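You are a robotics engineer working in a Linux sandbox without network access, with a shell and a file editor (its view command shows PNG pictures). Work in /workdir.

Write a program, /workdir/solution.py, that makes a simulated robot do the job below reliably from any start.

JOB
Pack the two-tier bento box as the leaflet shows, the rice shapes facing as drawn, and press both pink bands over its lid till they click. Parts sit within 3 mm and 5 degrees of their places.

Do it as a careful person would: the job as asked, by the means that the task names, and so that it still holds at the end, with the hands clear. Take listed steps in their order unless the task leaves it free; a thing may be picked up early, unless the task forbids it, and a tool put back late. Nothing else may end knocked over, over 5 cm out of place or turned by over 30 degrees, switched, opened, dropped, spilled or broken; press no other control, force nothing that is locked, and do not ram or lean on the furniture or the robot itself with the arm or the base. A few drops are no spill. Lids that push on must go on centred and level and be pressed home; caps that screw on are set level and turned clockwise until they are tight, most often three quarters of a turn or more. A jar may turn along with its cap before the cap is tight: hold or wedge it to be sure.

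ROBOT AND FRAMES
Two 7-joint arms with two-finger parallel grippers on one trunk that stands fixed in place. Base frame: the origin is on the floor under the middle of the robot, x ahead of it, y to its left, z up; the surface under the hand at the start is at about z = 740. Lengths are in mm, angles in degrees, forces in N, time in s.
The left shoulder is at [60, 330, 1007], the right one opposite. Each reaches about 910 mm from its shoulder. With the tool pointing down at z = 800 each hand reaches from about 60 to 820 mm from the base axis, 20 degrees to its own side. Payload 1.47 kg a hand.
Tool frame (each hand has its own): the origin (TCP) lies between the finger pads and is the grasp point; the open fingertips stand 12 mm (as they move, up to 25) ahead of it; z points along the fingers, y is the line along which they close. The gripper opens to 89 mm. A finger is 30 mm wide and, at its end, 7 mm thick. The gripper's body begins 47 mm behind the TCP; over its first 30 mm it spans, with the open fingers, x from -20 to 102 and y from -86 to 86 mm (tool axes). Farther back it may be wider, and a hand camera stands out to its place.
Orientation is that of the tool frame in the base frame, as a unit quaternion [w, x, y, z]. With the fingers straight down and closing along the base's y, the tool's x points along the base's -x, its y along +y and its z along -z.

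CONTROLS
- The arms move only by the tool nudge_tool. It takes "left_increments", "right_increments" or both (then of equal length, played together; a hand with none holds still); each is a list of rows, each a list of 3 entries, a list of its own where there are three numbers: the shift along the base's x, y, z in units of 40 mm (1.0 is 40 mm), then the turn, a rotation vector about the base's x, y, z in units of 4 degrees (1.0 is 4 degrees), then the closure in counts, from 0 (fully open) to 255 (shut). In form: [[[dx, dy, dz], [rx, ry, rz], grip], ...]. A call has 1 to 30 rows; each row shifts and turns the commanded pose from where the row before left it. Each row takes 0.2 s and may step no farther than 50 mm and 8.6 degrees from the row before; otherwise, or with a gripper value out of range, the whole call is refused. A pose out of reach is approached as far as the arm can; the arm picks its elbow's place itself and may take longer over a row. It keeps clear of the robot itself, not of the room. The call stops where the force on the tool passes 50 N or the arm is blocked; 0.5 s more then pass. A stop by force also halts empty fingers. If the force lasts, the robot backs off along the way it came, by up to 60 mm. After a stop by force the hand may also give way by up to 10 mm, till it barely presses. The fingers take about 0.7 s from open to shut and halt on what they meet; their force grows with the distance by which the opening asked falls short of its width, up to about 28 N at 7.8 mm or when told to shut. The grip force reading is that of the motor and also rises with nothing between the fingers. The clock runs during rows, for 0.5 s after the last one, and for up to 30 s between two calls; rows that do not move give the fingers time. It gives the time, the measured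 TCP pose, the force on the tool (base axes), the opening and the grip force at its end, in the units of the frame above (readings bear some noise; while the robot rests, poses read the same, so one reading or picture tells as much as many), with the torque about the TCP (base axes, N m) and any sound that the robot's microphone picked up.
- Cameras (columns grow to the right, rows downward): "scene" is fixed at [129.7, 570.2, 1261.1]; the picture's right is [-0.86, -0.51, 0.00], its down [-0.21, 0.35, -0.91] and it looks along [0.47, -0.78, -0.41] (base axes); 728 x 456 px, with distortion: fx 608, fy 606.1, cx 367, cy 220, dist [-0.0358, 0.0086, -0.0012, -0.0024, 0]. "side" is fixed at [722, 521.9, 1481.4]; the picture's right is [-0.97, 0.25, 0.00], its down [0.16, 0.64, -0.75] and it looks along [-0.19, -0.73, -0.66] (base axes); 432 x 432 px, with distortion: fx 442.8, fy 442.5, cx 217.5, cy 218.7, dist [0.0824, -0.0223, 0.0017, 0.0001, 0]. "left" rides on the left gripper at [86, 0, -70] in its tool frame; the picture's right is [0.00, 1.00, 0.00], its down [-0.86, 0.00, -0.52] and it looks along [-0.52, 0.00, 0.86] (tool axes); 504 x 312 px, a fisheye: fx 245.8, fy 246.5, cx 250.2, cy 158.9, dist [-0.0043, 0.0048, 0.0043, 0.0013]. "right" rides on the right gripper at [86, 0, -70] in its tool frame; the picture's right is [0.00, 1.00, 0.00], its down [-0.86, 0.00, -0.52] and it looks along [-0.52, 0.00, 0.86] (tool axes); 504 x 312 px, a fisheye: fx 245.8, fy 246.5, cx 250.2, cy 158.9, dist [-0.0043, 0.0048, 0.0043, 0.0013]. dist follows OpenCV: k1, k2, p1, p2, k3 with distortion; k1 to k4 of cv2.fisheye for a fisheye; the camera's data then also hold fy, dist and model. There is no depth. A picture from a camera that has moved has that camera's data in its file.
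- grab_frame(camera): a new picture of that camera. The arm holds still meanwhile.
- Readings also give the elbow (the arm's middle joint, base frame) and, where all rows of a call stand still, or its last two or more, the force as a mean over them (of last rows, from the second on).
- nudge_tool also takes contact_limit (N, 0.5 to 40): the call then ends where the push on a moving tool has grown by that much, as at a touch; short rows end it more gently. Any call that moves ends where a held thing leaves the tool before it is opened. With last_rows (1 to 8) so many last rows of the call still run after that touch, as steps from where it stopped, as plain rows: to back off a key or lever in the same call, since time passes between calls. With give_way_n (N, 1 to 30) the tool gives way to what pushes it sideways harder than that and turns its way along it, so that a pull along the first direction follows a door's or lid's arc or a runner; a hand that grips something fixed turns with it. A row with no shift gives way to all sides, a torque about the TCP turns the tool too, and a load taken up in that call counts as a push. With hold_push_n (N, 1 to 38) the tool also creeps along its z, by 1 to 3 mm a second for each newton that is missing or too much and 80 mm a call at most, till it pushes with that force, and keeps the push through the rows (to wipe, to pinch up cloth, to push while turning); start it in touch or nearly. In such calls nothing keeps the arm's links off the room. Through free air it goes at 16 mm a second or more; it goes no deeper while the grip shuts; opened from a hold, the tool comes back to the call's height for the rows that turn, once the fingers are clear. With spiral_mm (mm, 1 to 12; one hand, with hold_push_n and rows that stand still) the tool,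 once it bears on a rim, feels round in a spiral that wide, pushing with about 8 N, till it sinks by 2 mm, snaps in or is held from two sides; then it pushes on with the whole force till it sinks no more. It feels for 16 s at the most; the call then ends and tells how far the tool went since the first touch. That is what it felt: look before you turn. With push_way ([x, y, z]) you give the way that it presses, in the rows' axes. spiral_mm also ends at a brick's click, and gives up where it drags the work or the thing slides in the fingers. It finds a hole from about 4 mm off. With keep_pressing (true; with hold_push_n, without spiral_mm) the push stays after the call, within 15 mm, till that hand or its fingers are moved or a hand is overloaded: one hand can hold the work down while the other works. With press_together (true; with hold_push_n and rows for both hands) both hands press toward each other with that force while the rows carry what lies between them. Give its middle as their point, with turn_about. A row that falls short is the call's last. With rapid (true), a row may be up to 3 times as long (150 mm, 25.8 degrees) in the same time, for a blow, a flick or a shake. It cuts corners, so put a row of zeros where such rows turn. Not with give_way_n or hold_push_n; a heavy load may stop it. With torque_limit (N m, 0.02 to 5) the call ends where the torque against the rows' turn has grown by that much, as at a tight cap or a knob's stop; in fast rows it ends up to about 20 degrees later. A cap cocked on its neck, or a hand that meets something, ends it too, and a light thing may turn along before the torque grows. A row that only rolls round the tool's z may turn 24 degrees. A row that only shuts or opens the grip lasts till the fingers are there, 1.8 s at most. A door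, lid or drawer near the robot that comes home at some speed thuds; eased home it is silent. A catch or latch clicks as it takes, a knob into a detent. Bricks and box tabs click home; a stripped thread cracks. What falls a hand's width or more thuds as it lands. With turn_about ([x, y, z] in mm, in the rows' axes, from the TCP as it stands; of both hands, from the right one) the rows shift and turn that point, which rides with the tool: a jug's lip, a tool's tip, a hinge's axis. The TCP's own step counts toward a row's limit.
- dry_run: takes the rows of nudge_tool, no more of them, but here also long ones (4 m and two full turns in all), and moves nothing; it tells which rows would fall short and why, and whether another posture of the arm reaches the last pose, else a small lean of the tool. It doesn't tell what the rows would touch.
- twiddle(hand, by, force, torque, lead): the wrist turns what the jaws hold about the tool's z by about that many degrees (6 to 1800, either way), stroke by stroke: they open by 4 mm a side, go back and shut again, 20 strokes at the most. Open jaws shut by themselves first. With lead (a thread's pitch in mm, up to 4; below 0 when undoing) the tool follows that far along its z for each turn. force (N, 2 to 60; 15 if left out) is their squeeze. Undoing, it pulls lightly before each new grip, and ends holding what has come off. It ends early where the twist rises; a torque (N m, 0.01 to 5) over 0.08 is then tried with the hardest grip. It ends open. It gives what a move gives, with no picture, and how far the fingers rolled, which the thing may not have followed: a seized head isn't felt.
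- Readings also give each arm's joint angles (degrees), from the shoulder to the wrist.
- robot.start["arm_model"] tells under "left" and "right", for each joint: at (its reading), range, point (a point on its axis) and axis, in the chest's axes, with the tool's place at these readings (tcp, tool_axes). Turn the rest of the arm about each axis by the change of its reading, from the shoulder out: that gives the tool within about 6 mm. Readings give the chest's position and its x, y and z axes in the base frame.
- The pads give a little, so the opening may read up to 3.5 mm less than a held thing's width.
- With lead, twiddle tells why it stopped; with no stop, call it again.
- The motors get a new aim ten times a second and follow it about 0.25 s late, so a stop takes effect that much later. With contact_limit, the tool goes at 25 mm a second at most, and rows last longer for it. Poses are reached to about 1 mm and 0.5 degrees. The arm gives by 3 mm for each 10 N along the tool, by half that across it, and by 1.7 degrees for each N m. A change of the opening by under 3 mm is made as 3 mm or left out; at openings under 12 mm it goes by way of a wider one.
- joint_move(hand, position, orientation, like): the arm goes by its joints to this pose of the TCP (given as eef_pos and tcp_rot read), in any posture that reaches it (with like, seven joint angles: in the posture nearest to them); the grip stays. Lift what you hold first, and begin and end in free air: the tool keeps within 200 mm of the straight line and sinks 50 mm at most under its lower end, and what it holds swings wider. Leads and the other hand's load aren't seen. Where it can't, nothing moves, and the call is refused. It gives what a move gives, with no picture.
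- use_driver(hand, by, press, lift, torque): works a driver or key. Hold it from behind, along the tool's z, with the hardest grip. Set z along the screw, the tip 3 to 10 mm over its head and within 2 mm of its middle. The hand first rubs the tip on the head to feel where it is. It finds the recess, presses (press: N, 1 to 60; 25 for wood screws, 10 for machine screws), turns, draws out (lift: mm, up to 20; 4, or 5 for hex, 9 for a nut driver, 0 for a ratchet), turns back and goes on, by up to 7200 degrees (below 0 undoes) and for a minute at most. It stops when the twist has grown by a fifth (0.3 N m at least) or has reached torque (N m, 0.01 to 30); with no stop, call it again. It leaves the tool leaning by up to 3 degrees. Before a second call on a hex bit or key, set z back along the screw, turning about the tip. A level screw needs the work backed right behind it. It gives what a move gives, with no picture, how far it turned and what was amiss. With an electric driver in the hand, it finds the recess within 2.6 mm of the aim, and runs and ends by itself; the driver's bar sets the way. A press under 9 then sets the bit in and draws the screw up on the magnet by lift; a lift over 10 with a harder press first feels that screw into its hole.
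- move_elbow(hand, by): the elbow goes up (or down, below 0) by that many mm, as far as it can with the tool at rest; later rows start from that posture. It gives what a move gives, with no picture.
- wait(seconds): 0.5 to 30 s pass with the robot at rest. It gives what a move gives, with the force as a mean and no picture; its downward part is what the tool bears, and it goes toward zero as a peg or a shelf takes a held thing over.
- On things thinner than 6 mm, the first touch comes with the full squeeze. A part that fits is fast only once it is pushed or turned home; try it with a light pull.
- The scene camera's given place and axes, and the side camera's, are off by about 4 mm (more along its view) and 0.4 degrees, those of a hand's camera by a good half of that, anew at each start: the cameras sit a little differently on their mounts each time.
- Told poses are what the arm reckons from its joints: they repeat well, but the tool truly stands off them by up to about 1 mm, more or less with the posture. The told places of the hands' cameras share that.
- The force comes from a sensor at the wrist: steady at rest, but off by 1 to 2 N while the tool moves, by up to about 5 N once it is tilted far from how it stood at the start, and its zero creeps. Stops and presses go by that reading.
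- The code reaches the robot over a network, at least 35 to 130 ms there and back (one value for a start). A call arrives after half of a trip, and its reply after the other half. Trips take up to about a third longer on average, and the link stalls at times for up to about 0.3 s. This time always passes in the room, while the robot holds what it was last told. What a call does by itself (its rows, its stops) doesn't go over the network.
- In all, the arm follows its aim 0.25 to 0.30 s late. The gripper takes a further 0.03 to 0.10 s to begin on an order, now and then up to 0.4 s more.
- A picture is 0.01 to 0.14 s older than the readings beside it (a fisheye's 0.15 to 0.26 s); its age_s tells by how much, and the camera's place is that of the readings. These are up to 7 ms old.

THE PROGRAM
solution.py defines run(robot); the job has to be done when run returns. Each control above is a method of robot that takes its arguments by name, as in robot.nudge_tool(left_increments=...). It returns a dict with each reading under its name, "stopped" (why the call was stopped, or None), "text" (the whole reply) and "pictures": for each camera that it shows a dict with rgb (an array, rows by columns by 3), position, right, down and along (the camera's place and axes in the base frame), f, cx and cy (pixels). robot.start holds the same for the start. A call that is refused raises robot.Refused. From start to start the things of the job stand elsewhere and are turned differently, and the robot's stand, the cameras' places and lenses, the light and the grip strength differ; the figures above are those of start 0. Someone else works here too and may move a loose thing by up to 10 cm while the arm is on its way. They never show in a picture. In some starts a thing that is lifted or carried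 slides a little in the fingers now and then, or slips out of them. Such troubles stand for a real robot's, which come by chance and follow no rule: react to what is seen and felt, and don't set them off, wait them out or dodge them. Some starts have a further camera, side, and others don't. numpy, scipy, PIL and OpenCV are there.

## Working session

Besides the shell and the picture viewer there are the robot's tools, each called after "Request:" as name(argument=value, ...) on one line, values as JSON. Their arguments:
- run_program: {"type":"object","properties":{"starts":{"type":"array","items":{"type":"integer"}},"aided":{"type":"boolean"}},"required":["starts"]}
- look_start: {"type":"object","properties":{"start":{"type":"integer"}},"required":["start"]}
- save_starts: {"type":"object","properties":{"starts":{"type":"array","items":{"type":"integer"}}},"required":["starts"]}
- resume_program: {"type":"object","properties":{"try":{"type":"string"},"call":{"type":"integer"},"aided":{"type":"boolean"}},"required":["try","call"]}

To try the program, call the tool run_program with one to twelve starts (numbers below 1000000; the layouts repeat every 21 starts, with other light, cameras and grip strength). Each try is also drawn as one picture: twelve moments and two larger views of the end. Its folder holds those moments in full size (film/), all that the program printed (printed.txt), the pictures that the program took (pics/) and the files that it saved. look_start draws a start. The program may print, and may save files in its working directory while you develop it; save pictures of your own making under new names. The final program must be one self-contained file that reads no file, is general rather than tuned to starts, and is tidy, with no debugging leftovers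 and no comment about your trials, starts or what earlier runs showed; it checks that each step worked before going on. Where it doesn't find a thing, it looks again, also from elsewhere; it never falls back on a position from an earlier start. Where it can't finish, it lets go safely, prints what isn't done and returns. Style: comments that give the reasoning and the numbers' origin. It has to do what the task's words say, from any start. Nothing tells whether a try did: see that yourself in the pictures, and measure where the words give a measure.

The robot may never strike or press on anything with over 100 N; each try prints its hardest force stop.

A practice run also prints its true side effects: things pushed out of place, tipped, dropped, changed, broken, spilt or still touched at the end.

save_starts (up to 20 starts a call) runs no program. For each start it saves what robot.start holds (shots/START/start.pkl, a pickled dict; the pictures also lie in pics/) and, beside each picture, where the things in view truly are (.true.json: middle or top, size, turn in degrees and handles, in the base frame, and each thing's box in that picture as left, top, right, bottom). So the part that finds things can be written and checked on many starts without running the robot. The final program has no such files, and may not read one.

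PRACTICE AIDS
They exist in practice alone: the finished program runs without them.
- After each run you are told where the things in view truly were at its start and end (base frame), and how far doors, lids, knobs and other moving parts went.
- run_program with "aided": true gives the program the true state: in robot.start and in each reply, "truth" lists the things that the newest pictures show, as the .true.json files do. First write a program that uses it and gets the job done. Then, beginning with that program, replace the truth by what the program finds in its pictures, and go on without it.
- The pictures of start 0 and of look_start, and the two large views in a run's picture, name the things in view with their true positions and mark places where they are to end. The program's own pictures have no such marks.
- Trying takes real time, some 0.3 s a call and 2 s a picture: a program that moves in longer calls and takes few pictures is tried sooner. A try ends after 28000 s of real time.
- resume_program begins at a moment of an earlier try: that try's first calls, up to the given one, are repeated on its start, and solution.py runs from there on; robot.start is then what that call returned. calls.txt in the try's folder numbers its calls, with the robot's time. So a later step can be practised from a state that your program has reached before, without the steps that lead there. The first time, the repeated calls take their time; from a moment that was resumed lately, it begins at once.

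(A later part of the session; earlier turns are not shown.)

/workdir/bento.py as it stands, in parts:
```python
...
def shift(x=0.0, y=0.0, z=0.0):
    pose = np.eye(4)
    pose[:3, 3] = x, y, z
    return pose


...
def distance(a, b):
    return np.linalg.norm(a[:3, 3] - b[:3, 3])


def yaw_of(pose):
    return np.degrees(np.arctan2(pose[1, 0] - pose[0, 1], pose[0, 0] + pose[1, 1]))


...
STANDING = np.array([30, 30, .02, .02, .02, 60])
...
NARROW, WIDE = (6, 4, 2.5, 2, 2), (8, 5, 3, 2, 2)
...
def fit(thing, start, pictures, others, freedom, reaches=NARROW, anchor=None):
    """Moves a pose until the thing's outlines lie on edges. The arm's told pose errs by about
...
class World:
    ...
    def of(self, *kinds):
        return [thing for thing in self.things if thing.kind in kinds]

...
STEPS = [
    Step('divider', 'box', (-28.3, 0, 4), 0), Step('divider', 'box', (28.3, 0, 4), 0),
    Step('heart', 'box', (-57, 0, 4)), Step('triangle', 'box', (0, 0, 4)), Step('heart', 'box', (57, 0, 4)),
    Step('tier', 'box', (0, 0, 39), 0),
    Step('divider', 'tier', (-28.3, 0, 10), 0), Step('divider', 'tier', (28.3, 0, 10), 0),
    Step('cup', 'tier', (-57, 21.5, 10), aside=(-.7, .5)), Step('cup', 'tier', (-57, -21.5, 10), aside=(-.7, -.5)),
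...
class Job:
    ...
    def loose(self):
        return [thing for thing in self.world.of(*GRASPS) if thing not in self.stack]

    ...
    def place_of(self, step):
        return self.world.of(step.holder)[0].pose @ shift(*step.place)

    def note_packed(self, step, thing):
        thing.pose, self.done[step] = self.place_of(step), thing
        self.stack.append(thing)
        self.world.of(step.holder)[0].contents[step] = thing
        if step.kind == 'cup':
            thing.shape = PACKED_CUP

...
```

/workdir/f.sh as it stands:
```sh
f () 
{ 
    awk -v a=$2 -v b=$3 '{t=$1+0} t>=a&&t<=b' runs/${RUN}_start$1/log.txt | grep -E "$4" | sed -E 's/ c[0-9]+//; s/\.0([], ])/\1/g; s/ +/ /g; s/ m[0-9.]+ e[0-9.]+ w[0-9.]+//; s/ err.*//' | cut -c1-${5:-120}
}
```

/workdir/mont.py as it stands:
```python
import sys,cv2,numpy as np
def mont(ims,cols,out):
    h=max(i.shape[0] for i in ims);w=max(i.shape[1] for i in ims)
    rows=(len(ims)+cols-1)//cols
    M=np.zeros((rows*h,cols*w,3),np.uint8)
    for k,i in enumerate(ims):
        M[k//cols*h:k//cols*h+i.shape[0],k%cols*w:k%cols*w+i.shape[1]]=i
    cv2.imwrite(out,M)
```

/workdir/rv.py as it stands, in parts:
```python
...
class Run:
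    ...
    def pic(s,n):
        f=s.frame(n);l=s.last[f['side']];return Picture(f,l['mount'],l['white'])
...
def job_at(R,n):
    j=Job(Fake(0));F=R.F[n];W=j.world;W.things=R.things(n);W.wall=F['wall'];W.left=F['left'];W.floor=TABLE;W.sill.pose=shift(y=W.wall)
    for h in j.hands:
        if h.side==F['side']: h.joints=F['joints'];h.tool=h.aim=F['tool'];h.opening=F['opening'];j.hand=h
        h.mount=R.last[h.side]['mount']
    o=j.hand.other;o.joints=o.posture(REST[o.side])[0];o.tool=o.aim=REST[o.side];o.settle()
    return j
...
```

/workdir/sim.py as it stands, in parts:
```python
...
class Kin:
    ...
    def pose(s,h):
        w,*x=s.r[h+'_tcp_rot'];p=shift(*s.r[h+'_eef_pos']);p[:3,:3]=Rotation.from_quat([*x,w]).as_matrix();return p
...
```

```bash
cd /workdir && cat rv.py; cat mkres.py; cat b3.py; cat src/c_camera.py
```

```text
# rv.py: pictures of a run of the real program
import sys,glob,pickle,cv2,numpy as np
from bento import *
from mont import mont
from off import draw,kind_of
np.set_printoptions(precision=1,suppress=True,linewidth=200)
class Run:
    def __init__(s,name):
        s.d=glob.glob(f'runs/{name}*')[0] if '_' not in name else f"runs/{name.split('_')[0]}_start{name.split('_')[1]}"
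        s.F={f['n']:f for f in pickle.load(open(s.d+'/frames.pkl','rb'))}
        s.files=[f for f in sorted(glob.glob(s.d+'/pics/*.png'),key=lambda f:int(f.split('/')[-1].split('_')[0])) if '/000_' not in f]
        s.last={}
        for f in s.F.values(): s.last[f['side']]=f
    def frame(s,n): return dict(s.F[n],rgb=cv2.imread(s.files[n-1])[:,:,::-1].copy())
    def pic(s,n):
        f=s.frame(n);l=s.last[f['side']];return Picture(f,l['mount'],l['white'])
    def things(s,n): return [Thing(k,p) for k,p in s.F[n]['things']]
    def truth(s,n):
        out=[]
        for t in s.F[n]['truth'] or []:
            k=kind_of(t['name'])
            if k is None: continue
            sh=SHAPES[k];th=Thing(k,shift(*t['centre'])@turn(z=t['yaw'])@shift(0,-4.1*(k=='triangle'),-sh.height/2));th.t=t;out.append(th)
        return out
def zoom(p,things,c,r=60,k=3,others=None,g=.8):
    M=np.array([[k,0,-(c[0]-r)*k],[0,k,-(c[1]-r)*k]],float)
    im=cv2.warpAffine(np.clip(p.rgb,0,255).astype(np.uint8)[:,:,::-1].copy(),M,(int(2*r*k),int(2*r*k)),flags=cv2.INTER_CUBIC)
    im=(255*(im/255.)**g).astype(np.uint8)
    for t in things:
        for _,pts,n in visible_outline(t,t.pose,p,[o for o in (others or things) if o is not t and o.kind not in('leaflets','tray')]):
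            for u in p.pixels(pts)@M[:,:2].T+M[:,2]: cv2.circle(im,tuple(np.round(u).astype(int)),1,(255,255,0),-1)
    return im
class Fake:
    class Refused(Exception): pass
    def __init__(s,st): s.start=pickle.load(open(f'shots/{st}/start.pkl','rb'))
def job_at(R,n):
    j=Job(Fake(0));F=R.F[n];W=j.world;W.things=R.things(n);W.wall=F['wall'];W.left=F['left'];W.floor=TABLE;W.sill.pose=shift(y=W.wall)
    for h in j.hands:
        if h.side==F['side']: h.joints=F['joints'];h.tool=h.aim=F['tool'];h.opening=F['opening'];j.hand=h
        h.mount=R.last[h.side]['mount']
    o=j.hand.other;o.joints=o.posture(REST[o.side])[0];o.tool=o.aim=REST[o.side];o.settle()
    return j
if __name__=='__main__':
    R=Run(sys.argv[1]);ims=[]
    k=float(sys.argv[2])
    for n in map(int,sys.argv[4:]):
        p=R.pic(n);im=draw(p,[t for t in R.things(n) if t.kind not in('leaflets','tray')],k if k>1 else 1)
        cv2.putText(im,str(n),(2,14),0,.5,(0,255,255),1);ims.append(im if k>=1 else cv2.resize(im,None,fx=k,fy=k,interpolation=cv2.INTER_AREA))
    mont(ims,int(sys.argv[3]),'v/a.png')
# mkres.py RUN_START pic nsteps body.py -> solution.py that restores the job at that picture and runs body(job)
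import sys,pickle,numpy as np
run,st=sys.argv[1].split('_');n=int(sys.argv[2]);k=int(sys.argv[3])
Fs=pickle.load(open(f'runs/{run}_start{st}/frames.pkl','rb'));F=[f for f in Fs if f['n']==n][0];last={f['side']:f for f in Fs}
D=dict(things=[(a,p.tolist()) for a,p in F['things']],wall=float(F['wall']),left=float(F['left']),mount={s:f['mount'].tolist() for s,f in last.items()},white={s:f['white'].tolist() for s,f in last.items()},side=F['side'],k=k,lens={s:{a:np.array(f[a]).tolist() for a in('f','fy','cx','cy','dist')} for s,f in last.items()})
open('solution.py','w').write(open('bento.py').read()+open('src/z_dev.py').read()+f'''
_D={D!r}
'''+open(sys.argv[4]).read()+'''
def _run(robot):
    robot.start=dict(robot.wait(seconds=.5),pictures={s:dict(l,rgb=np.zeros((312,504,3))) for s,l in _D['lens'].items()})
    j=Job(robot);W=j.world;W.things=[Thing(a,np.array(p)) for a,p in _D['things']];W.wall,W.left,W.floor=_D['wall'],_D['left'],TABLE;W.sill.pose=shift(y=W.wall)
    for h in j.hands:
        h.mount,h.white=np.array(_D['mount'][h.side]),np.array(_D['white'][h.side]);c,w=zip(*COUNTS);h.grip=round(np.interp(h.opening,w,c))
        if h.side==_D['side']: j.hand=h
    j.stack=W.of('box')
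    for s in STEPS[:_D['k']]:
        t=min((t for t in j.loose() if t.kind==s.kind),key=lambda t:distance(t.pose,j.place_of(s)));p=t.pose;j.note_packed(s,t);t.pose=p
    body(j)
''')
def body(j):
    j.plan=Carry(j.hand,j.done[STEPS[10]],Jaws(OPEN,0,0,0))
    j.done[TIER].unseated=True
    for s in STEPS[10:]: j.persist(j.pack,s)
    j.persist(j.finish);j.report()

# ------------------------------------------------------------------------------------- pictures

# Colours after white balance, as angle and length of (log R/G, log B/G) and as brightness:
# (hue, its spread, least and most length, least and most brightness), read off the parts.
COLOURS = {
    'red': (-3, 11, .40, 9, 20, 999),
    'tomato': (-8, 9, .60, 9, 50, 999),
    'orange': (-27, 14, .58, 9, 30, 999),
    'brown': (-25, 19, -1, .85, -99, 999),
    'yellow': (-78, 18, .55, 9, 40, 999),
    'green': (-128, 32, .25, 9, 15, 999),
    'blue': (122, 30, .50, 9, 30, 999),
    'slate': (130, 40, .08, .50, 25, 200),
    'pink': (19, 15, .17, 9, 50, 999),
    'rose': (12, 13, .17, .9, 40, 999),
    'white': (0, 999, -1, .24, 80, 999),
    'rim': (-29, 14, .30, 9, 70, 999),
    # Glare may turn a divider's top white.
    'light': (0, 999, -1, 9, 80, 999),
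    # The black lid mirrors the lamps, so it may be of any brightness.
    'lacquer': (0, 999, -1, .11, -99, 999),
    'sauce': (-20, 60, -1, 9, -99, 999),
}
# The camera's nominal place on the gripper; the columns are the picture's right, down and along.
MOUNT = shift(86, 0, -70) @ turn(y=-31.16) @ turn(z=90)
# Edges of one open finger that show against anything (tool frame), and how many points on each.
FINGER_EDGES = [((-10.99, 44.83, 11.74), (9.01, 44.74, 11.63), 20),
                ((-13.92, 44.43, 7.01), (-13.43, 44.20, -17.97), 24),
                ((16.35, 51.18, 9.12), (16.87, 50.85, 1.16), 10),
                ((10.75, 56.38, -7.17), (11.45, 55.89, -19.17), 14),
                ((15.08, 50.00, 11.35), (15.04, 47.80, 11.36), 5)]


def fisheye(lens, points):
    """Pixels of points in the camera's own frame."""
    across = np.maximum(np.hypot(points[..., 0], points[..., 1]), 1e-9)
    angle = np.arctan2(across, points[..., 2])
    square, k = angle * angle, lens['dist']
    scale = angle * (1 + square * (k[0] + square * (k[1] + square * (k[2] + square * k[3])))) / across
    return np.stack([lens['f'] * scale * points[..., 0] + lens['cx'],
                     lens['fy'] * scale * points[..., 1] + lens['cy']], -1)


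def sample(image, pixels):
    pixels = pixels.astype(np.float32)
    return cv2.remap(image, pixels[..., 0], pixels[..., 1], cv2.INTER_LINEAR)


def surroundings(image):
    """The median of the 100 px round each pixel, for values up to 255."""
    return cv2.resize(cv2.medianBlur(np.minimum(image[::4, ::4], 255).astype(np.uint8), 25), image.shape[::-1])


def peak(rows, index):
    """Where the parabola through each row's entry and its two neighbours peaks."""
    index = np.clip(index, 1, rows.shape[1] - 2)
    a, b, c = (rows[np.arange(len(rows)), index + i] for i in (-1, 0, 1))
    return index + np.clip((a - c) / (2 * np.minimum(a - 2 * b + c, -1e-6)), -1, 1)


def find_mount(frames):
    """The camera's true place on the gripper, from where the open fingers show. In the mean of
    many frames the room blurs away and the dark fingers stay sharp."""
    grey = np.mean([frame['rgb'].mean(2) for frame in frames], 0)
    edges = [(np.linspace(a, b, n) * (1, s, 1), s) for s in (-1, 1) for a, b, n in FINGER_EDGES]
    points = np.vstack([p for p, _ in edges])
    along = np.vstack([np.gradient(p, axis=0) for p, _ in edges])
    middles = np.vstack([np.tile((5, 47 * s, -5), (len(p), 1)) for p, s in edges])

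    def mount(error):
        return MOUNT @ shift(*error[:3]) @ turn(*-error[3:])

    def pixels(error, which=points):
        return fisheye(frames[0], carry(inverse(mount(error)), which))

    error = np.zeros(6)
    for reach in (14, 6, 3, 2):
        at = pixels(error)
        normal = unit(pixels(error, points + along) - at)[:, ::-1] * (-1, 1)
        normal *= np.sign(((at - pixels(error, middles)) * normal).sum(1))[:, None]
        steps = np.arange(-reach - 1, reach + 1.1, .25)
        line = at[:, None] + normal[:, None] * steps[:, None]
        profile = ndimage.map_coordinates(grey, [line[..., 1], line[..., 0]])
        rise = profile[:, 6:] - profile[:, :-6]
        seen = at + normal * (steps[3] + .25 * peak(rise, rise.argmax(1)))[:, None]
        # Mounts are off by about 2.5 mm and 0.25 degrees; edges are good to 0.6 px.
        error = least_squares(lambda e: np.r_[((pixels(e) - seen) * normal).sum(1),
                                              .6 * e[:3] / 2.5, .6 * e[3:] / .25],
                              error, loss='soft_l1', f_scale=.5).x
    return mount(error)


def find_white(frames):
    """Gains that make paper and plaster neutral. They are the pale things that stand behind the
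    parts; glare on the wood would mislead."""
    behind = np.mgrid[900:1400:15, -700:600:15, TABLE:TABLE + 1].reshape(3, -1).T
    pale = []
    for frame in frames:
        pixels = fisheye(frame, carry(inverse(frame['tool'] @ MOUNT), behind))
        inside = (np.abs(pixels - (250, 100)) < (215, 92)).all(1)
        pale.append(frame['rgb'][tuple(pixels[inside, ::-1].astype(int).T)] + 1.0)
    pale = np.vstack(pale)
    pale = pale[(pale.min(1) > .7 * pale.max(1)) & (pale.max(1) < 250) & (pale.min(1) > 100)]
    return np.median(pale.mean(1, keepdims=True) / pale, 0) if len(pale) > 30 else np.ones(3)


class View:
    """What a hand's camera has before it, with the tool at a pose and the jaws at an opening."""

    def __init__(self, lens, tool, opening, mount):
        self.lens, self.tool = lens, tool
        self.eye, self.to_camera = (tool @ mount)[:3, 3], inverse(tool @ mount)
        # The lens lights a circle of 265 px; the fingers and the gripper's body hide the rest.
        self.clear = np.zeros(lens['rgb'].shape[:2], np.uint8)
        cv2.circle(self.clear, (round(lens['cx']), round(lens['cy'])), 255, 1, -1)
        self.clear[:2] = self.clear[292:] = self.clear[:, :3] = self.clear[:, -3:] = 0
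        for box in box_corners(hand_boxes(round(opening))[:8]):
            self.paint(self.clear, carry(tool, box), 0, 2)

    def pixels(self, points):
        return fisheye(self.lens, carry(self.to_camera, points))

    def outline(self, corners, step):
        """Points a step apart on a convex piece's outline, with their outward normals."""
        rays = corners - self.eye
        ahead = unit(unit(rays).mean(0))
        right = unit(np.cross(ahead, (.31, .89, .33)))
        flat = rays @ np.array([right, np.cross(ahead, right)]).T / np.maximum(rays @ ahead, 1)[:, None]
        loop = corners[cv2.convexHull(flat.astype(np.float32), returnPoints=False)[:, 0]]
        sides = np.roll(loop, -1, 0) - loop
        # Lengths as they show: a side that runs along the ray gets no points.
        lengths = np.linalg.norm(np.cross(sides, unit(loop - self.eye)), axis=1) + 1e-9
        ends = np.cumsum(lengths)
        at = np.arange(min(step, ends[-1]) / 2, ends[-1], step)
        side = np.searchsorted(ends, at)
        points = loop[side] + sides[side] * (1 - (ends[side] - at) / lengths[side])[:, None]
        return points, unit(np.cross(sides[side], points - self.eye))

    def paint(self, mask, corners, value, grow):
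        points, _ = self.outline(corners, 3)
        if carry(self.to_camera, points)[:, 2].max() > 0:
            polygon = [np.round(self.pixels(points)).astype(np.int32)]
            cv2.fillPoly(mask, polygon, value)
            cv2.polylines(mask, polygon, True, value, 2 * grow)

    def shows(self, points):
        pixels = np.round(self.pixels(points)).astype(int)
        rows, columns = self.clear.shape
        return self.clear[np.clip(pixels[..., 1], 0, rows - 1), np.clip(pixels[..., 0], 0, columns - 1)] > 0


class Picture(View):
    """A hand camera's frame, to which the tool's pose and opening of that moment were added."""

    def __init__(self, frame, mount, white):
        super().__init__(frame, frame['tool'], frame['opening'], mount)
        self.rgb = (frame['rgb'] * white).astype(np.float32)
        smooth = cv2.GaussianBlur(self.rgb, (0, 0), .7)
        logs = np.log(smooth + 8)
        a, b = logs[..., 0] - logs[..., 1], logs[..., 2] - logs[..., 1]
        self.hue, self.vivid, self.bright = np.degrees(np.arctan2(b, a)), np.hypot(a, b), smooth.max(2)
        self.shares = {}

    def unlike_wood(self, brown):
        """The meatball has the wood's hue, but it is speckled, and by 0.1 to 0.3 more vivid than
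        the wood round it, which stays under 0.4."""
        vivid = np.where(brown, np.minimum(self.vivid, .4), 0)
        around = np.maximum(surroundings(255 * vivid) / 255, np.median(vivid[brown]) if brown.any() else 0)
        grey = np.log(self.rgb.sum(2) + 24)
        speckle = np.abs(cv2.GaussianBlur(grey, (0, 0), 1) - cv2.GaussianBlur(grey, (0, 0), 2.5))
        speckle = cv2.GaussianBlur(np.minimum(speckle, .08), (0, 0), 1.5)
        return np.sqrt(ramp(cv2.GaussianBlur(self.vivid, (0, 0), 1) - around, 0, .15) * ramp(speckle, .005, .04))

    def share(self, colour):
        """How much each pixel is of that colour, 0 to 1."""
        if colour not in self.shares:
            hue, spread, dull, vivid, dark, bright = COLOURS[colour]
            if colour in ('tomato', 'orange'):
                # Where they are brightly lit, these turn toward yellow.
                glow = 10 * ramp(self.bright, 140, 200)
                hue, spread = hue - glow, spread + glow
            share = ramp(np.abs(wrap(self.hue - hue)), 1.3 * spread, .7 * spread)
            share *= ramp(self.vivid, dull - .05, dull + .05) * ramp(self.vivid, vivid + .05, vivid - .05)
            share *= ramp(self.bright, dark - 12, dark + 12) * ramp(self.bright, bright + 12, bright - 12)
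            if colour == 'brown':
                share *= self.unlike_wood(share > .5)
            if colour == 'sauce':
                # It shows at most 0.7 of the brightness of what it stands on.
                share *= ramp(self.bright / (surroundings(self.bright) + 1.0), .92, .72)
            if colour == 'white':
                # Glare makes the wood and the tray pale too, but seldom quite as pale.
                share *= ramp(self.vivid, .35, .07) * (1 - self.share('slate') * ramp(self.bright, 175, 145))
            self.shares[colour] = share.astype(np.float32)
        return self.shares[colour]


def hidden(points, eye, things, grow=.5):
    """Which points have one of the things between them and the eye."""
    result = np.zeros(len(points), bool)
    for thing in things:
        to_thing = inverse(thing.pose)
        start = carry(to_thing, points)[:, None]
        way = carry(to_thing, eye) - start
        way = np.where(np.abs(way) < 1e-6, 1e-6, way)
        low = (thing.shape.bounds[:, 0] - grow - start) / way
        high = (thing.shape.bounds[:, 1] + grow - start) / way
        enter, leave = np.minimum(low, high).max(2), np.maximum(low, high).min(2)
        result |= ((np.maximum(enter, .01) < leave) & (enter < 1)).any(1)
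    return result


# ------------------------------------------------------------------------------------- fitting

# How far a fit may stray from its start: x, y, z, then the turns about them.
STANDING = np.array([30, 30, .02, .02, .02, 60])
ROUGH = np.array([30, 30, 2, .02, .02, 60])
FREE = np.array([30, 30, 10, 25, 25, 60])
NEARLY_STANDING = np.array([30, 30, .7, .02, .02, 60])
# How far edges are looked for in each round of a fit, in px.
NARROW, WIDE = (6, 4, 2.5, 2, 2), (8, 5, 3, 2, 2)
# Brightness counts half as much as colour, since shadows and glare make edges too.
EDGE_WEIGHTS = (np.eye(3) - .5 / 3).astype(np.float32)
# Where a stronger edge lies close by (a highlight on the box's black rim, the other side of a
# cup's rim or of a divider's top), only this change of red, green and blue counts.
EDGE_CHANGES = {'red': (-1, .5, .5), 'rim': (-.5, -1, 0), 'light': (.5, -1.2, 0)}


def visible_outline(thing, pose, picture, others):
    """For each colour the points of a thing's outline that a picture shows, with normals."""
    # Dividers have no play in their slots, and so help to measure their holder.
    for slot in (step.place for step in thing.contents if step.kind == 'divider'):
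        yield from visible_outline(Thing('divider top', None), pose @ shift(*slot), picture, others)
    others = [other for other in others if other is not thing]
    pieces = [(colour, carry(pose, piece)) for colour, piece in thing.shape.looks]
    step = np.clip(thing.shape.radius / 12, 2, 8)
    outlines = [picture.outline(piece, step) for _, piece in pieces]
    depths = [np.linalg.norm(piece.mean(0) - picture.eye) for _, piece in pieces]
    for i, ((colour, _), (points, normals)) in enumerate(zip(pieces, outlines)):
        keep = picture.shows(points + 2 * normals) & picture.shows(points)
        if not keep.any():
            continue
        keep &= ~hidden(points, picture.eye, others)
        probes = picture.pixels(points + normals)
        for j, (loop, _) in enumerate(outlines):
            # A piece in front of another colour keeps its outline there.
            if j != i and (pieces[j][0] == colour or depths[j] < depths[i]):
                polygon = picture.pixels(loop).astype(np.float32)
                keep &= [cv2.pointPolygonTest(polygon, tuple(p), False) < 0 for p in probes.tolist()]
        if keep.any():
            yield colour, points[keep], normals[keep]


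def find_edges(picture, colour, points, normals, reach):
    """Looks across an outline, up to reach px, for the step from a colour to anything else.
    Returns the offsets in px, px per mm, and from 0 to 1: how sharp each step is, how well its
    colours fit, and the colour's step at the outline itself."""
    at = picture.pixels(points)
    across = picture.pixels(points + normals) - at
    scale = np.linalg.norm(across, axis=1)
    steps = np.arange(-reach - 6, reach + 6.1, .5)
    line = at[:, None] + unit(across)[:, None] * steps[:, None]
    rise = ndimage.gaussian_filter1d(sample(picture.rgb, line), 1.4, axis=1, order=1)
    if colour in EDGE_CHANGES:
        rise = np.maximum(rise @ EDGE_CHANGES[colour], 0)
    else:
        rise = np.linalg.norm(rise @ EDGE_WEIGHTS, axis=2)
    rise, steps = 2 * rise[:, 12:-12], steps[12:-12]
    share = ndimage.uniform_filter1d(sample(picture.share(colour), line), 5, axis=1)
    # Colours are compared 2 px to either side; the meatball's speckle takes 5 px to fade.
    apart = 10 if colour == 'brown' else 4
    inside, outside = (share[:, 12 + way:12 + way + len(steps)] for way in (-4, apart))
    contrast = .15 + .25 * inside + .6 * np.maximum(inside - outside, 0)
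    crest = rise >= ndimage.maximum_filter1d(rise, 3, axis=1)
    crest[:, [0, -1]] = False
    merit = crest * np.sqrt(rise) * contrast * np.exp(-.5 * (steps / reach) ** 2)
    best, rows = merit.argmax(1), np.arange(len(at))
    return (steps[0] + .5 * peak(rise, best), scale, crest[rows, best] * ramp(rise[rows, best], 1, 9),
            contrast[rows, best], (inside - outside)[:, len(steps) // 2])


class Fit:
    """edges: the share of the outline that lies on an edge of the thing's colour. weakest: the
    same for the sides that fit worst; a box that was moved lengthwise still has its long sides on
    edges. contrast: how much more of the colour shows just inside the outline than just outside.
    outlined: the share on any sharp edge, which stays under 0.3 by chance and still tells where
    glare washes the colour out. strain: how far the pictures disagree, in units of their errors.
    count: how many points of the outline were in view."""

    def __init__(self, pose, edges=0.0, weakest=0.0, contrast=0.0, outlined=0.0, strain=0.0, count=0):
        self.pose, self.edges, self.weakest, self.outlined = pose, edges, weakest, outlined
        self.merit = max(contrast * edges ** .5, .6 * (outlined - .28), 0) / (1 + strain ** 2 / 10)
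        self.all_round, self.support = weakest > .45 * edges, self.merit * count


def fit(thing, start, pictures, others, freedom, reaches=NARROW, anchor=None):
    """Moves a pose until the thing's outlines lie on edges. The arm's told pose errs by about
    0.5 mm and 0.3 degrees, so the thing may show a little aside in each picture. It may not in
    the anchor picture: the pose then holds for the tool as it stood for that one."""
    # A cup is modelled as solid, but a ball shows in it.
    harmless = ('leaflets', 'tray') + ('cup',) * (thing.kind in BALLS)
    others = [o for o in others if o.kind not in harmless and distance(o.pose, start) < o.shape.radius + 220]
    slack = [.01 if p is anchor else .5 + .005 * np.linalg.norm(p.eye - start[:3, 3]) for p in pictures]
    prior = np.diag(np.r_[freedom, np.repeat(slack, 3)] ** -2.0)
    pose, moved = start, np.zeros(len(prior))
    for reach in reaches:
        middle, rows = carry(pose, thing.shape.middle), []
        for i, picture in enumerate(pictures):
            aside = slice(6 + 3 * i, 9 + 3 * i)
            for colour, points, normals in visible_outline(thing, shift(*moved[aside]) @ pose, picture, others):
                offset, scale, sharp, apt, contrast = find_edges(picture, colour, points, normals, reach)
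                slope = np.zeros((len(points), len(moved)))
                slope[:, :3] = slope[:, aside] = normals
                slope[:, 3:6] = np.radians(np.cross(points - middle, normals))
                rows.append(np.c_[offset, sharp, apt, contrast, scale, slope * scale[:, None]])
        if not rows:
            return Fit(pose)
        rows = np.vstack(rows)
        (offset, sharp, apt, contrast, scale), slope, step = rows.T[:5], rows[:, 5:], np.zeros(len(moved))
        for spread in np.array([1, .6, .35, .25]) * reach:
            # Neighbouring points share their errors, so each counts as good to 2 px only.
            weight = sharp * apt / (1 + ((offset - slope @ step) / spread) ** 2) / 4
            step = np.linalg.solve(slope.T * weight @ slope + prior, slope.T * weight @ offset - prior @ moved)
        moved += step
        pose = shift(*step[:3]) @ about(middle, turn(*step[3:6])) @ pose
    if not thing.shape.repeat:
        pose = pose @ turn(z=-yaw_of(inverse(start) @ pose))
    on_edge = sharp * np.exp(-.5 * ((offset - slope @ step) / np.maximum(.7, .5 * scale)) ** 2)
    facing = (unit(slope[:, :2]) @ turn(z=yaw_of(pose))[:2, :2]) ** 4
    weakest = (apt * on_edge @ facing / (facing.sum(0) + 1)).min()
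    strain = np.linalg.norm(moved[6:] / np.repeat(slack, 3)) / len(pictures) ** .5
    contrast, outlined = np.sum([contrast, on_edge], 1) / (len(rows) + 10)
    return Fit(pose, (apt * on_edge).mean(), weakest, contrast, outlined, strain, len(rows))


def shades(picture, points):
    """Brightness at points, on a log scale. The food's patterns are clearest in green."""
    return np.log(sample(picture.rgb, picture.pixels(points))[..., 1] + 8)


def mottle(picture, pose, finest, coarsest):
    """How much the brightness varies, over lengths in a range, on a disc of 9 mm round a pose."""
    grid = np.stack(np.mgrid[-9:9.1:.5, -9:9.1:.5, :1], -1)[:, :, 0]
    sharp, blurred = (cv2.GaussianBlur(shades(picture, carry(pose, grid)), (0, 0), 2 * length)
                      for length in (finest, coarsest))
    return (sharp - blurred)[np.linalg.norm(grid, axis=2) < 9].std()


def roughness(picture, pose):
    """Fine mottle against coarse mottle, which does not hang on the light."""
    return mottle(picture, pose, .2, .6) / mottle(picture, pose, 1.2, 3)


def rings(picture, pose):
    """How much more the brightness changes outward from a pose than round it."""
    radii, angles = np.mgrid[3:11:.5, 0:2 * np.pi:.1]
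    outward = np.stack([np.cos(angles), np.sin(angles), 0 * angles], -1)
    across, along = (np.subtract(*(shades(picture, carry(pose, radii[..., None] * outward + step * way))
                                   for step in (.6, -.6))).std() for way in (outward, np.cross(UP, outward)))
    return across / along


def ball_in_cup(thing, picture):
    """The pose of a ball in its cup, seen from above, or None. Cup and ball are of much the same
    colour, but an empty cup is plain (a mottle of up to 0.1, a ball's 0.2 and more), and the ball's edge
    mirrors the cup's rim as a thin bright ring. The meatball is lumpy, so each fifth of that ring
    may lie up to 0.8 mm farther in or out."""
    middle = thing.pose @ shift(z=13)
    if mottle(picture, middle, .4, 5) < .145:
        return None
    angles, centres = np.radians(np.arange(0, 360, 6)), np.mgrid[-5.5:5.6:.25, -5.5:5.6:.25, :1].reshape(3, -1).T
    circle = np.c_[np.cos(angles), np.sin(angles), 0 * angles]
    circles = np.array([shades(picture, carry(middle, centres[:, None] + radius * circle))
                        for radius in thing.shape.radius + np.linspace(-2, 2, 11)])
    ridge = sum(np.clip(circles[3:-3] - beside, -.3, .3) for beside in (circles[:-6], circles[6:]))
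    arcs = ndimage.uniform_filter1d(ridge, len(angles) // 5, mode='wrap')
    return thing.pose @ shift(*centres[arcs.max(0).mean(1).argmax()])


def uncertainty(thing, view, others):
    """By how many mm a fit of a standing thing may err in a view. Points are good to 1.5 px each,
    but the thing's height and all its edges may also be off together, by 0.7 mm."""
    known = np.diag(np.array([4, 4, .7, 4, .7]) ** -2.0)
    for _, points, normals in visible_outline(thing, thing.pose, view, others):
        lever = np.cross(points - thing.middle, normals)[:, 2] / 70
        scale = view.lens['f'] / np.linalg.norm(points - view.eye, axis=1) / 1.5
        rows = np.c_[normals, lever, np.ones(len(points))] * scale[:, None]
        known = known + rows.T @ rows
    return np.sqrt(np.diag(inverse(known))[[0, 1, 3]].sum())
```

```bash
cd /workdir && OMP_NUM_THREADS=1 python rv.py 056_86 1 3 161 162 163 164 165 166
```

```text
(no output)
```

View /workdir/v/a.png

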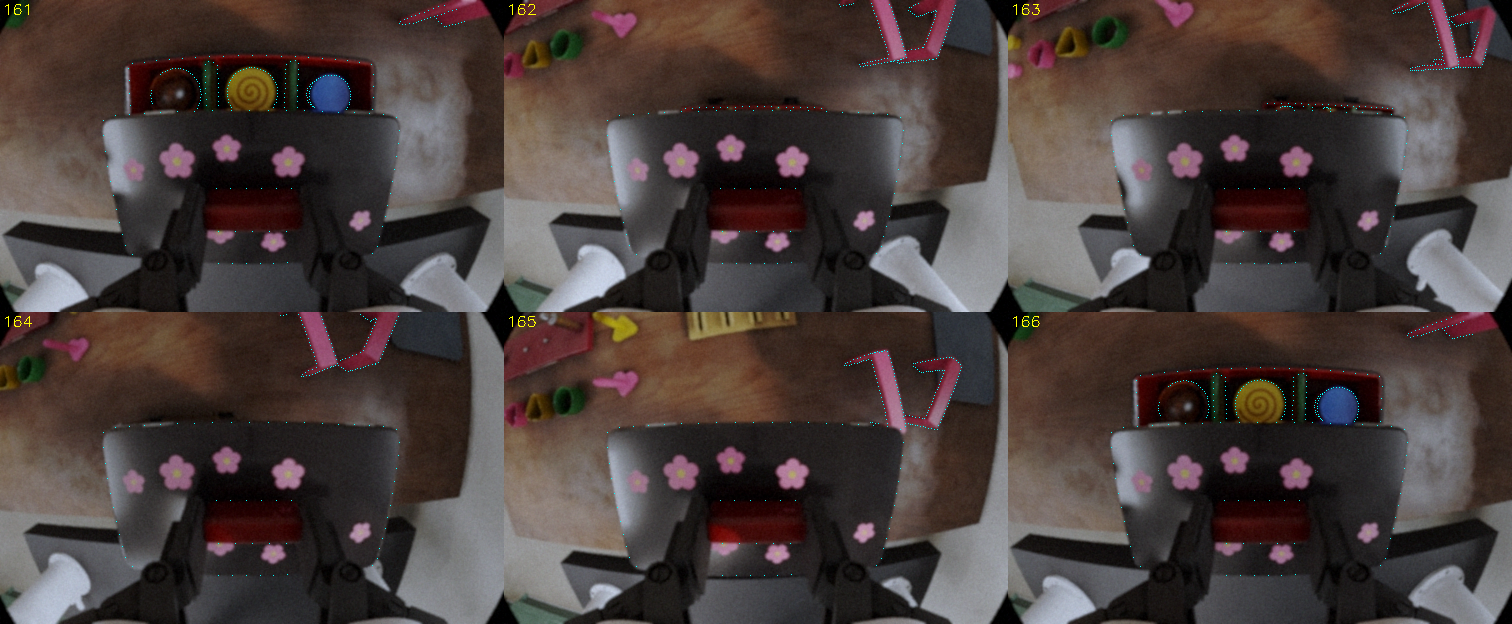

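```bash
cd /workdir && cat > t1.py <<'E'
from rv import *
def restore(R,n,k):
    j=job_at(R,n);W=j.world
    j.stack=W.of('box')
    for s in STEPS[:k]:
        t=min((t for t in j.loose() if t.kind==s.kind),key=lambda t:distance(t.pose,j.place_of(s)));p=t.pose;j.note_packed(s,t);t.pose=p
    return j
if __name__=='__main__':
  R=Run('056_86')
  for n in (161,166,171):
    j=restore(R,n,16);p=R.pic(n);h,=j.world.of('tier')
    for x in (0,-56.6,56.6):
        r=fit(h,h.pose@shift(x),[p],j.world.things,STANDING,WIDE,p)
        print(n,x,r.pose[:3,3],yaw_of(r.pose).round(1),f"m{r.merit:.2f} e{r.edges:.2f} w{r.weakest:.2f} s{r.support:.1f}",r.all_round)
    print([t for t in R.F[n]['truth'] if 'tier' in t['name']])
E
OMP_NUM_THREADS=1 python t1.py; cat src/b_shapes.py | head -120
```

```text
161 0 [343.5 -33.9 779. ] -92.2 m0.16 e0.33 w0.14 s9.5 False
161 -56.6 [345.5  23.6 779. ] -91.9 m0.05 e0.19 w0.06 s2.8 False
161 56.6 [341.1 -93.8 779. ] -92.3 m0.06 e0.20 w0.03 s3.6 False
[{'name': 'upper bento tier', 'centre': [343.0, -33.0, 804.0], 'size': [174.0, 96.0, 51.0], 'yaw': 88.0, 'tilt': 0, 'foot_top_z': [779.0, 830.0]}]
166 0 [343.2 -34.  779. ] -92.1 m0.15 e0.33 w0.13 s9.1 False
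166 -56.6 [345.2  23.8 779. ] -92.0 m0.06 e0.20 w0.06 s3.4 False
166 56.6 [341.  -93.5 779. ] -92.1 m0.06 e0.20 w0.02 s3.4 False
[{'name': 'upper bento tier', 'centre': [343.0, -33.0, 804.0], 'size': [174.0, 96.0, 51.0], 'yaw': 88.0, 'tilt': 0, 'foot_top_z': [779.0, 830.0]}]
171 0 [343.2 -34.3 779. ] -92.2 m0.14 e0.31 w0.13 s8.3 False
171 -56.6 [345.4  23.6 779. ] -92.1 m0.04 e0.18 w0.05 s2.3 False
171 56.6 [340.9 -94.2 779. ] -92.3 m0.06 e0.19 w0.03 s3.3 False
[{'name': 'upper bento tier', 'centre': [343.0, -33.0, 804.0], 'size': [174.0, 96.0, 51.0], 'yaw': 88.0, 'tilt': 0, 'foot_top_z': [779.0, 830.0]}]

# --------------------------------------------------------------------------------------- shapes
# Each part is a few convex pieces, with its origin in the middle of its foot. The sizes were
# measured on the parts with the hand cameras and the jaws.

def prism(circles, levels):
    """Corners of the hull of circles (x, y, radius), at levels (z, how far drawn in)."""
    angles = np.radians(np.arange(0, 360, 11.25))
    points = np.array([(x + max(r - inset, 0) * np.cos(a), y + max(r - inset, 0) * np.sin(a), z)
                       for x, y, r in circles for z, inset in levels for a in angles])
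    flat = len(levels) == 1
    return points[ConvexHull(points[:, :2] if flat else points).vertices]


def slab(half_x, half_y, heights, round_by=0.0, x=0.0, y=0.0):
    corners = [(x + i * (half_x - round_by), y + j * (half_y - round_by), round_by)
               for i in (-1, 1) for j in (-1, 1)]
    return prism(corners, [(z, 0) for z in heights])


def lathe(profile):
    """A body of revolution from its (radius, z) pairs."""
    return prism([(0, 0, 50)], [(z, 50 - r) for r, z in profile])


def ball(radius, middle):
    """A ball whose middle stands so high over its flat foot."""
    rise = np.linspace(np.arcsin(-middle / radius), np.pi / 2, 14)
    return lathe(zip(radius * np.cos(rise), middle + radius * np.sin(rise)))


def walls(foot, rim):
    """Floor and 4 mm walls of the box or the tier."""
    return ([slab(87, 48, (foot, foot + 4))]
            + [slab(2, 48, (foot, rim), x=85 * s) for s in (-1, 1)]
            + [slab(87, 2, (foot, rim), y=46 * s) for s in (-1, 1)])


def skin(corners, step):
    """Points about a step apart all over a convex piece."""
    points = [corners]
    for triangle in corners[ConvexHull(corners).simplices]:
        n = int(np.ptp(triangle, axis=0).max() * 1.5 / step) + 1
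        i, j = np.triu_indices(n + 1)
        points.append(np.stack([i, j - i, n - j], 1) / n @ triangle)
    points = np.vstack(points)
    return points[np.unique(np.round(points / step), axis=0, return_index=True)[1]]


LYING, FLAT, OVER = turn(x=90), turn(y=90), turn(y=180)


class Shape:
    """looks: (colour, piece) pairs whose outlines show in a picture. solids: what is in the way.
    section: the height at which the part is searched for. repeat: the turn after which it looks
    the same, 0 if it is round. sides: the turns that lay it on each side that it may fall on."""

    def __init__(self, looks, section, repeat, solids=None, sides=(), step=2.0):
        self.looks, self.section, self.repeat, self.sides = looks, section, repeat, sides
        self.solids = solids or [piece for _, piece in looks]
        self.bounds = np.array([(piece.min(0), piece.max(0)) for piece in self.solids])
        self.corners = np.vstack(self.solids)
        self.skin = np.vstack([skin(piece, step) for piece in self.solids])
        self.height = self.corners[:, 2].max()
        self.middle = np.array([0, 0, self.height / 2])
        self.radius = np.linalg.norm(self.corners[:, :2], axis=1).max()
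        self.symmetries = [turn(z=yaw) for yaw in range(0, 360, repeat or 15)]
        self.upside_down = shift(z=self.height) @ OVER


RICE_LEVELS = [(0, 2.5), (1, .7), (3, 0), (23, 0), (25.2, .8), (26.2, 2.5)]
# The leaflet leans back by 30 degrees, and others stand in line with it. The origin is its
# lower right corner.
LEAFLETS = np.array([(x, y, z) for y in (0, 900) for x, z in ((0, 0), (150, 260), (170, 0))], float)

SHAPES = {
    'leaflets': Shape([], 0, 360, [LEAFLETS], step=7),
    # The window sill, with its origin on the floor at the wall.
    'sill': Shape([], 0, 360, [slab(250, 31, (999, 1033), x=250, y=31)], step=7),
    'tray': Shape([('slate', slab(160, 87, (0, 9), 14))], 9, 180, step=4),
    'box': Shape([('red', slab(83.2, 45, (44,), 3))], 44, 180,
                 walls(0, 45) + [slab(11, 54, (1, 8), x=55 * s) for s in (-1, 1)]),
    'tier': Shape([('red', slab(83.2, 45, (50,), 3))], 50, 180, walls(6, 51) + [slab(82, 43, (0, 6))]),
    'lid': Shape([('red', slab(23.5, 6.7, (15, 36.3), 1.5)), ('lacquer', slab(87, 48, (11.5,), 6.5))], 30, 180,
                 [slab(24, 7, (14, 39)), slab(87, 48, (0, 15))]),
    'band': Shape([('pink', slab(11, 53, (92, 100)))]
                  + [('pink', slab(11, 2, (0, 92), y=51 * s)) for s in (-1, 1)], 96, 180, sides=[FLAT]),
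    'divider': Shape([('green', slab(2, 43.5, (0, 33)))], 28, 180, sides=[FLAT]),
    'divider top': Shape([('light', slab(2, 43.5, (33,)))], 33, 180, [slab(2, 43.5, (0, 33))]),
    'rack': Shape([], 0, 180, [slab(85, 32, (0, 8)), slab(85, 32, (8, 17))]),
    # Two lobes and a tip; the tip points along -y.
    'heart': Shape([('rose', prism([(10.3 * s, 8.3, 12), (0, -15.7, 4.7)], RICE_LEVELS)) for s in (-1, 1)],
                   16, 360, sides=[LYING @ turn(z=roll) for roll in (-50.6, 50.6, 180)]),
    # The origin is under its red dot, and one corner points along +y.
    'triangle': Shape([('white', prism([(-14.2, -8.2, 8.5), (14.2, -8.2, 8.5), (0, 16.4, 8.5)], RICE_LEVELS))],
                      16, 120, sides=[LYING]),
    # Against the table, the cup's pale rim hardly shows.
    'cup': Shape([('orange', lathe([(14.7, 0), (19.6, 20)]))], 15, 0, [lathe([(14.7, 0), (20.2, 20)])], [turn(x=75)]),
    'roll': Shape([('yellow', lathe([(16.5, 0), (17.6, 1.2), (17.6, 24.6), (16.5, 25.8)]))], 16, 0, sides=[LYING]),
    'pot': Shape([('blue', lathe([(14.7, 18), (14.7, 27), (13.7, 28)])), ('sauce', lathe([(12.5, 0), (12.5, 18)]))],
                 22, 0, sides=[turn(x=82)]),
    'fish cake': Shape([('white', lathe([(16, 0), (16.9, 1), (16.9, 19), (16, 20)]))], 15, 0, sides=[LYING]),
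    'tomato': Shape([('tomato', ball(12.9, 12))], 13, 0),
    'meatball': Shape([('brown', ball(13.2, 12.3))], 13, 0),
}
# Against the tier's red lining only the cup's bright rim stands out.
PACKED_CUP = Shape([('rim', lathe([(20.2, 20)]))], 20, 0, SHAPES['cup'].solids)
# A divider is also the same upside down.
SHAPES['divider'].symmetries += [shift(z=33) @ turn(x=180), shift(z=33) @ turn(y=180)]
BALLS = ('tomato', 'meatball')
# These have the same outline either way up.
SLICES = ('heart', 'triangle', 'roll', 'fish cake')
FOOD = ('cup', 'pot') + SLICES + BALLS


class Thing:
    def __init__(self, kind, pose):
        self.kind, self.shape, self.pose = kind, SHAPES[kind], pose
        self.score = 0.0
        # Pictures taken since it last moved.
```

```bash
cd /workdir && RUN=056; . ./f.sh; f 55 0 3000 "meatball|FEEL|SETBACK|RESULT cup" 130 | head -70; cat bic.py
```

```text
59s p12 survey wall -498 leaf [ 866. -355.] tray:0.37 box:0.71 tier:0.66 lid:0.32 band:0.50 band:0.49 divider:0.46 divider:0.39 di
623s p63 RESULT cup [0.8 0. ] -0.7,0.4,-0 y-0 t0 true [0. 0.6] y257 t0 z789.0
685s p68 RESULT cup [0.6 0. ] -0.5,0.3,-0 y-0 t0 true [1. 0.6] y-44 t0 z789.0
685s p68 == meatball (-56.7, 21.5, 11.5)
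702s p70 locate meatball 801.6,-226.6,740 y0 t0 m0.39 | true [801, -227, 753] y-173 t104
702s p70 ASIDE meatball
757s p73 locate meatball 401.4,-238.8,740 y105.2 t0 m0.47 | true [400, -239, 753] y-73 t104
800s p77 RESULT meatball [1.3 0. ] 0.5,-1.3,-0 y-0 t0 mo0.26 true [-0.2 -1.3] y94 t104 z788.0
800s p77 RESULT cup [1.3 0. ] 1.1,0.6,0 y0 t0 true [0. 0.6] y257 t0 z789.0
900s p85 RESULT cup [0.3 0. ] 0.3,-0.1,0 y0 t0 true [1. 0.6] y-44 t0 z789.0
1171s p112 == meatball (-56.7, 21.5, 11.5)
1190s p113 FEEL tier True | true [340, -37, 804] y-90 t0
1198s p114 RESULT meatball [0.8 0. ] -0,-0.8,0 y0 t0 mo0.27 true [ 0.7 -1.5] y93 t104 z788.0
1198s p114 RESULT cup [0.7 0. ] 0.7,0.1,0 y0 t0 true [1. 0.5] y257 t0 z789.0
1202s p115 RESULT cup [0.5 0. ] 0.3,-0.4,0 y-0 t0 true [-0. -0.4] y-44 t0 z789.0
1308s p124 FEEL lid True | true [341, -38, 843] y-90 t0
1382s p132 SETBACK the right arm stopped on its way (stopped in row 5 (right ha
1385s p132 SETBACK the band has slipped out
1465s p142 SETBACK the right arm stopped on its way (stopped in row 8 (right ha
1468s p142 SETBACK the band has slipped out
# dataset of balls in cups: rectified pictures
from rv import *
import re
D=[]
for r in ('041','042','043','044','046','053'):
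  for d in sorted(glob.glob(f'runs/{r}_start*')):
    name=r+'_'+d.split('start')[1]
    if name=='053_65': continue
    try: R=Run(name)
    except Exception: continue
    kind=None;S={};after=False
    for l in open(d+'/log.txt'):
        if '== ' in l: kind=next((k for k in BALLS if k in l),None);S={}
        if not kind: continue
        m=re.search(r' p(\d+) +stack +([-\d.]+),([-\d.]+),([-\d.]+) y([-\d.]+)',l)
        if m: S[int(m[1])]=shift(*map(float,m.groups()[1:4]))@turn(z=float(m[5]))
        if 'release' in l or 'DRAG' in l: S={}
        if f'RESULT {kind}' in l and 'None' not in l:
            for n,P in S.items():
                T=R.truth(n);b=[t for t in T if t.kind==kind];ti=[t for t in T if t.kind=='tier']
                if not b or not ti: continue
                s=next(s for s in STEPS if s.kind==kind)
                off=(P[:3,:3].T@(np.array(b[0].t['centre'])-ti[0].t['centre']))[:2]-s.place[:2]
                if np.abs(off).max()>7: continue
                p=R.pic(n);W=R.things(n);tr=next(t for t in W if t.kind=='tier');tr.contents={STEPS[6]:0,STEPS[7]:0}
                for t in W:
                    if t.kind=='cup': t.shape=PACKED_CUP
                P=fit(tr,tr.pose,[p],W,STANDING,WIDE,p).pose
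                g=np.stack(np.mgrid[-26:26.1:.25,-26:26.1:.25,:1],-1)[:,:,0]
                M=P@shift(*s.place)@shift(z=13)
                im=cv2.remap(p.rgb.astype(np.float32),*p.pixels(carry(M,g)).astype(np.float32).transpose(2,0,1),cv2.INTER_CUBIC)
                D.append(dict(group=min(S),name=name,n=n,kind=kind,off=off,tilt=b[0].t['tilt'],im=im.astype(np.float16),eye=carry(inverse(M),p.eye),P=P,own=(inverse(M)@(lambda q:M if q is None else q)(ball_in_cup(Thing(kind,P@shift(*s.place)),p)))[:2,3]))
            S={}
pickle.dump(D,open('bic.pkl','wb'))
for k in BALLS:
    E=np.array([d['own']-d['off'] for d in D if d['kind']==k]);print(k,len(E),E.mean(0).round(2).tolist(),E.std(0).round(2).tolist(),(np.hypot(*E.T)>2).mean())
```

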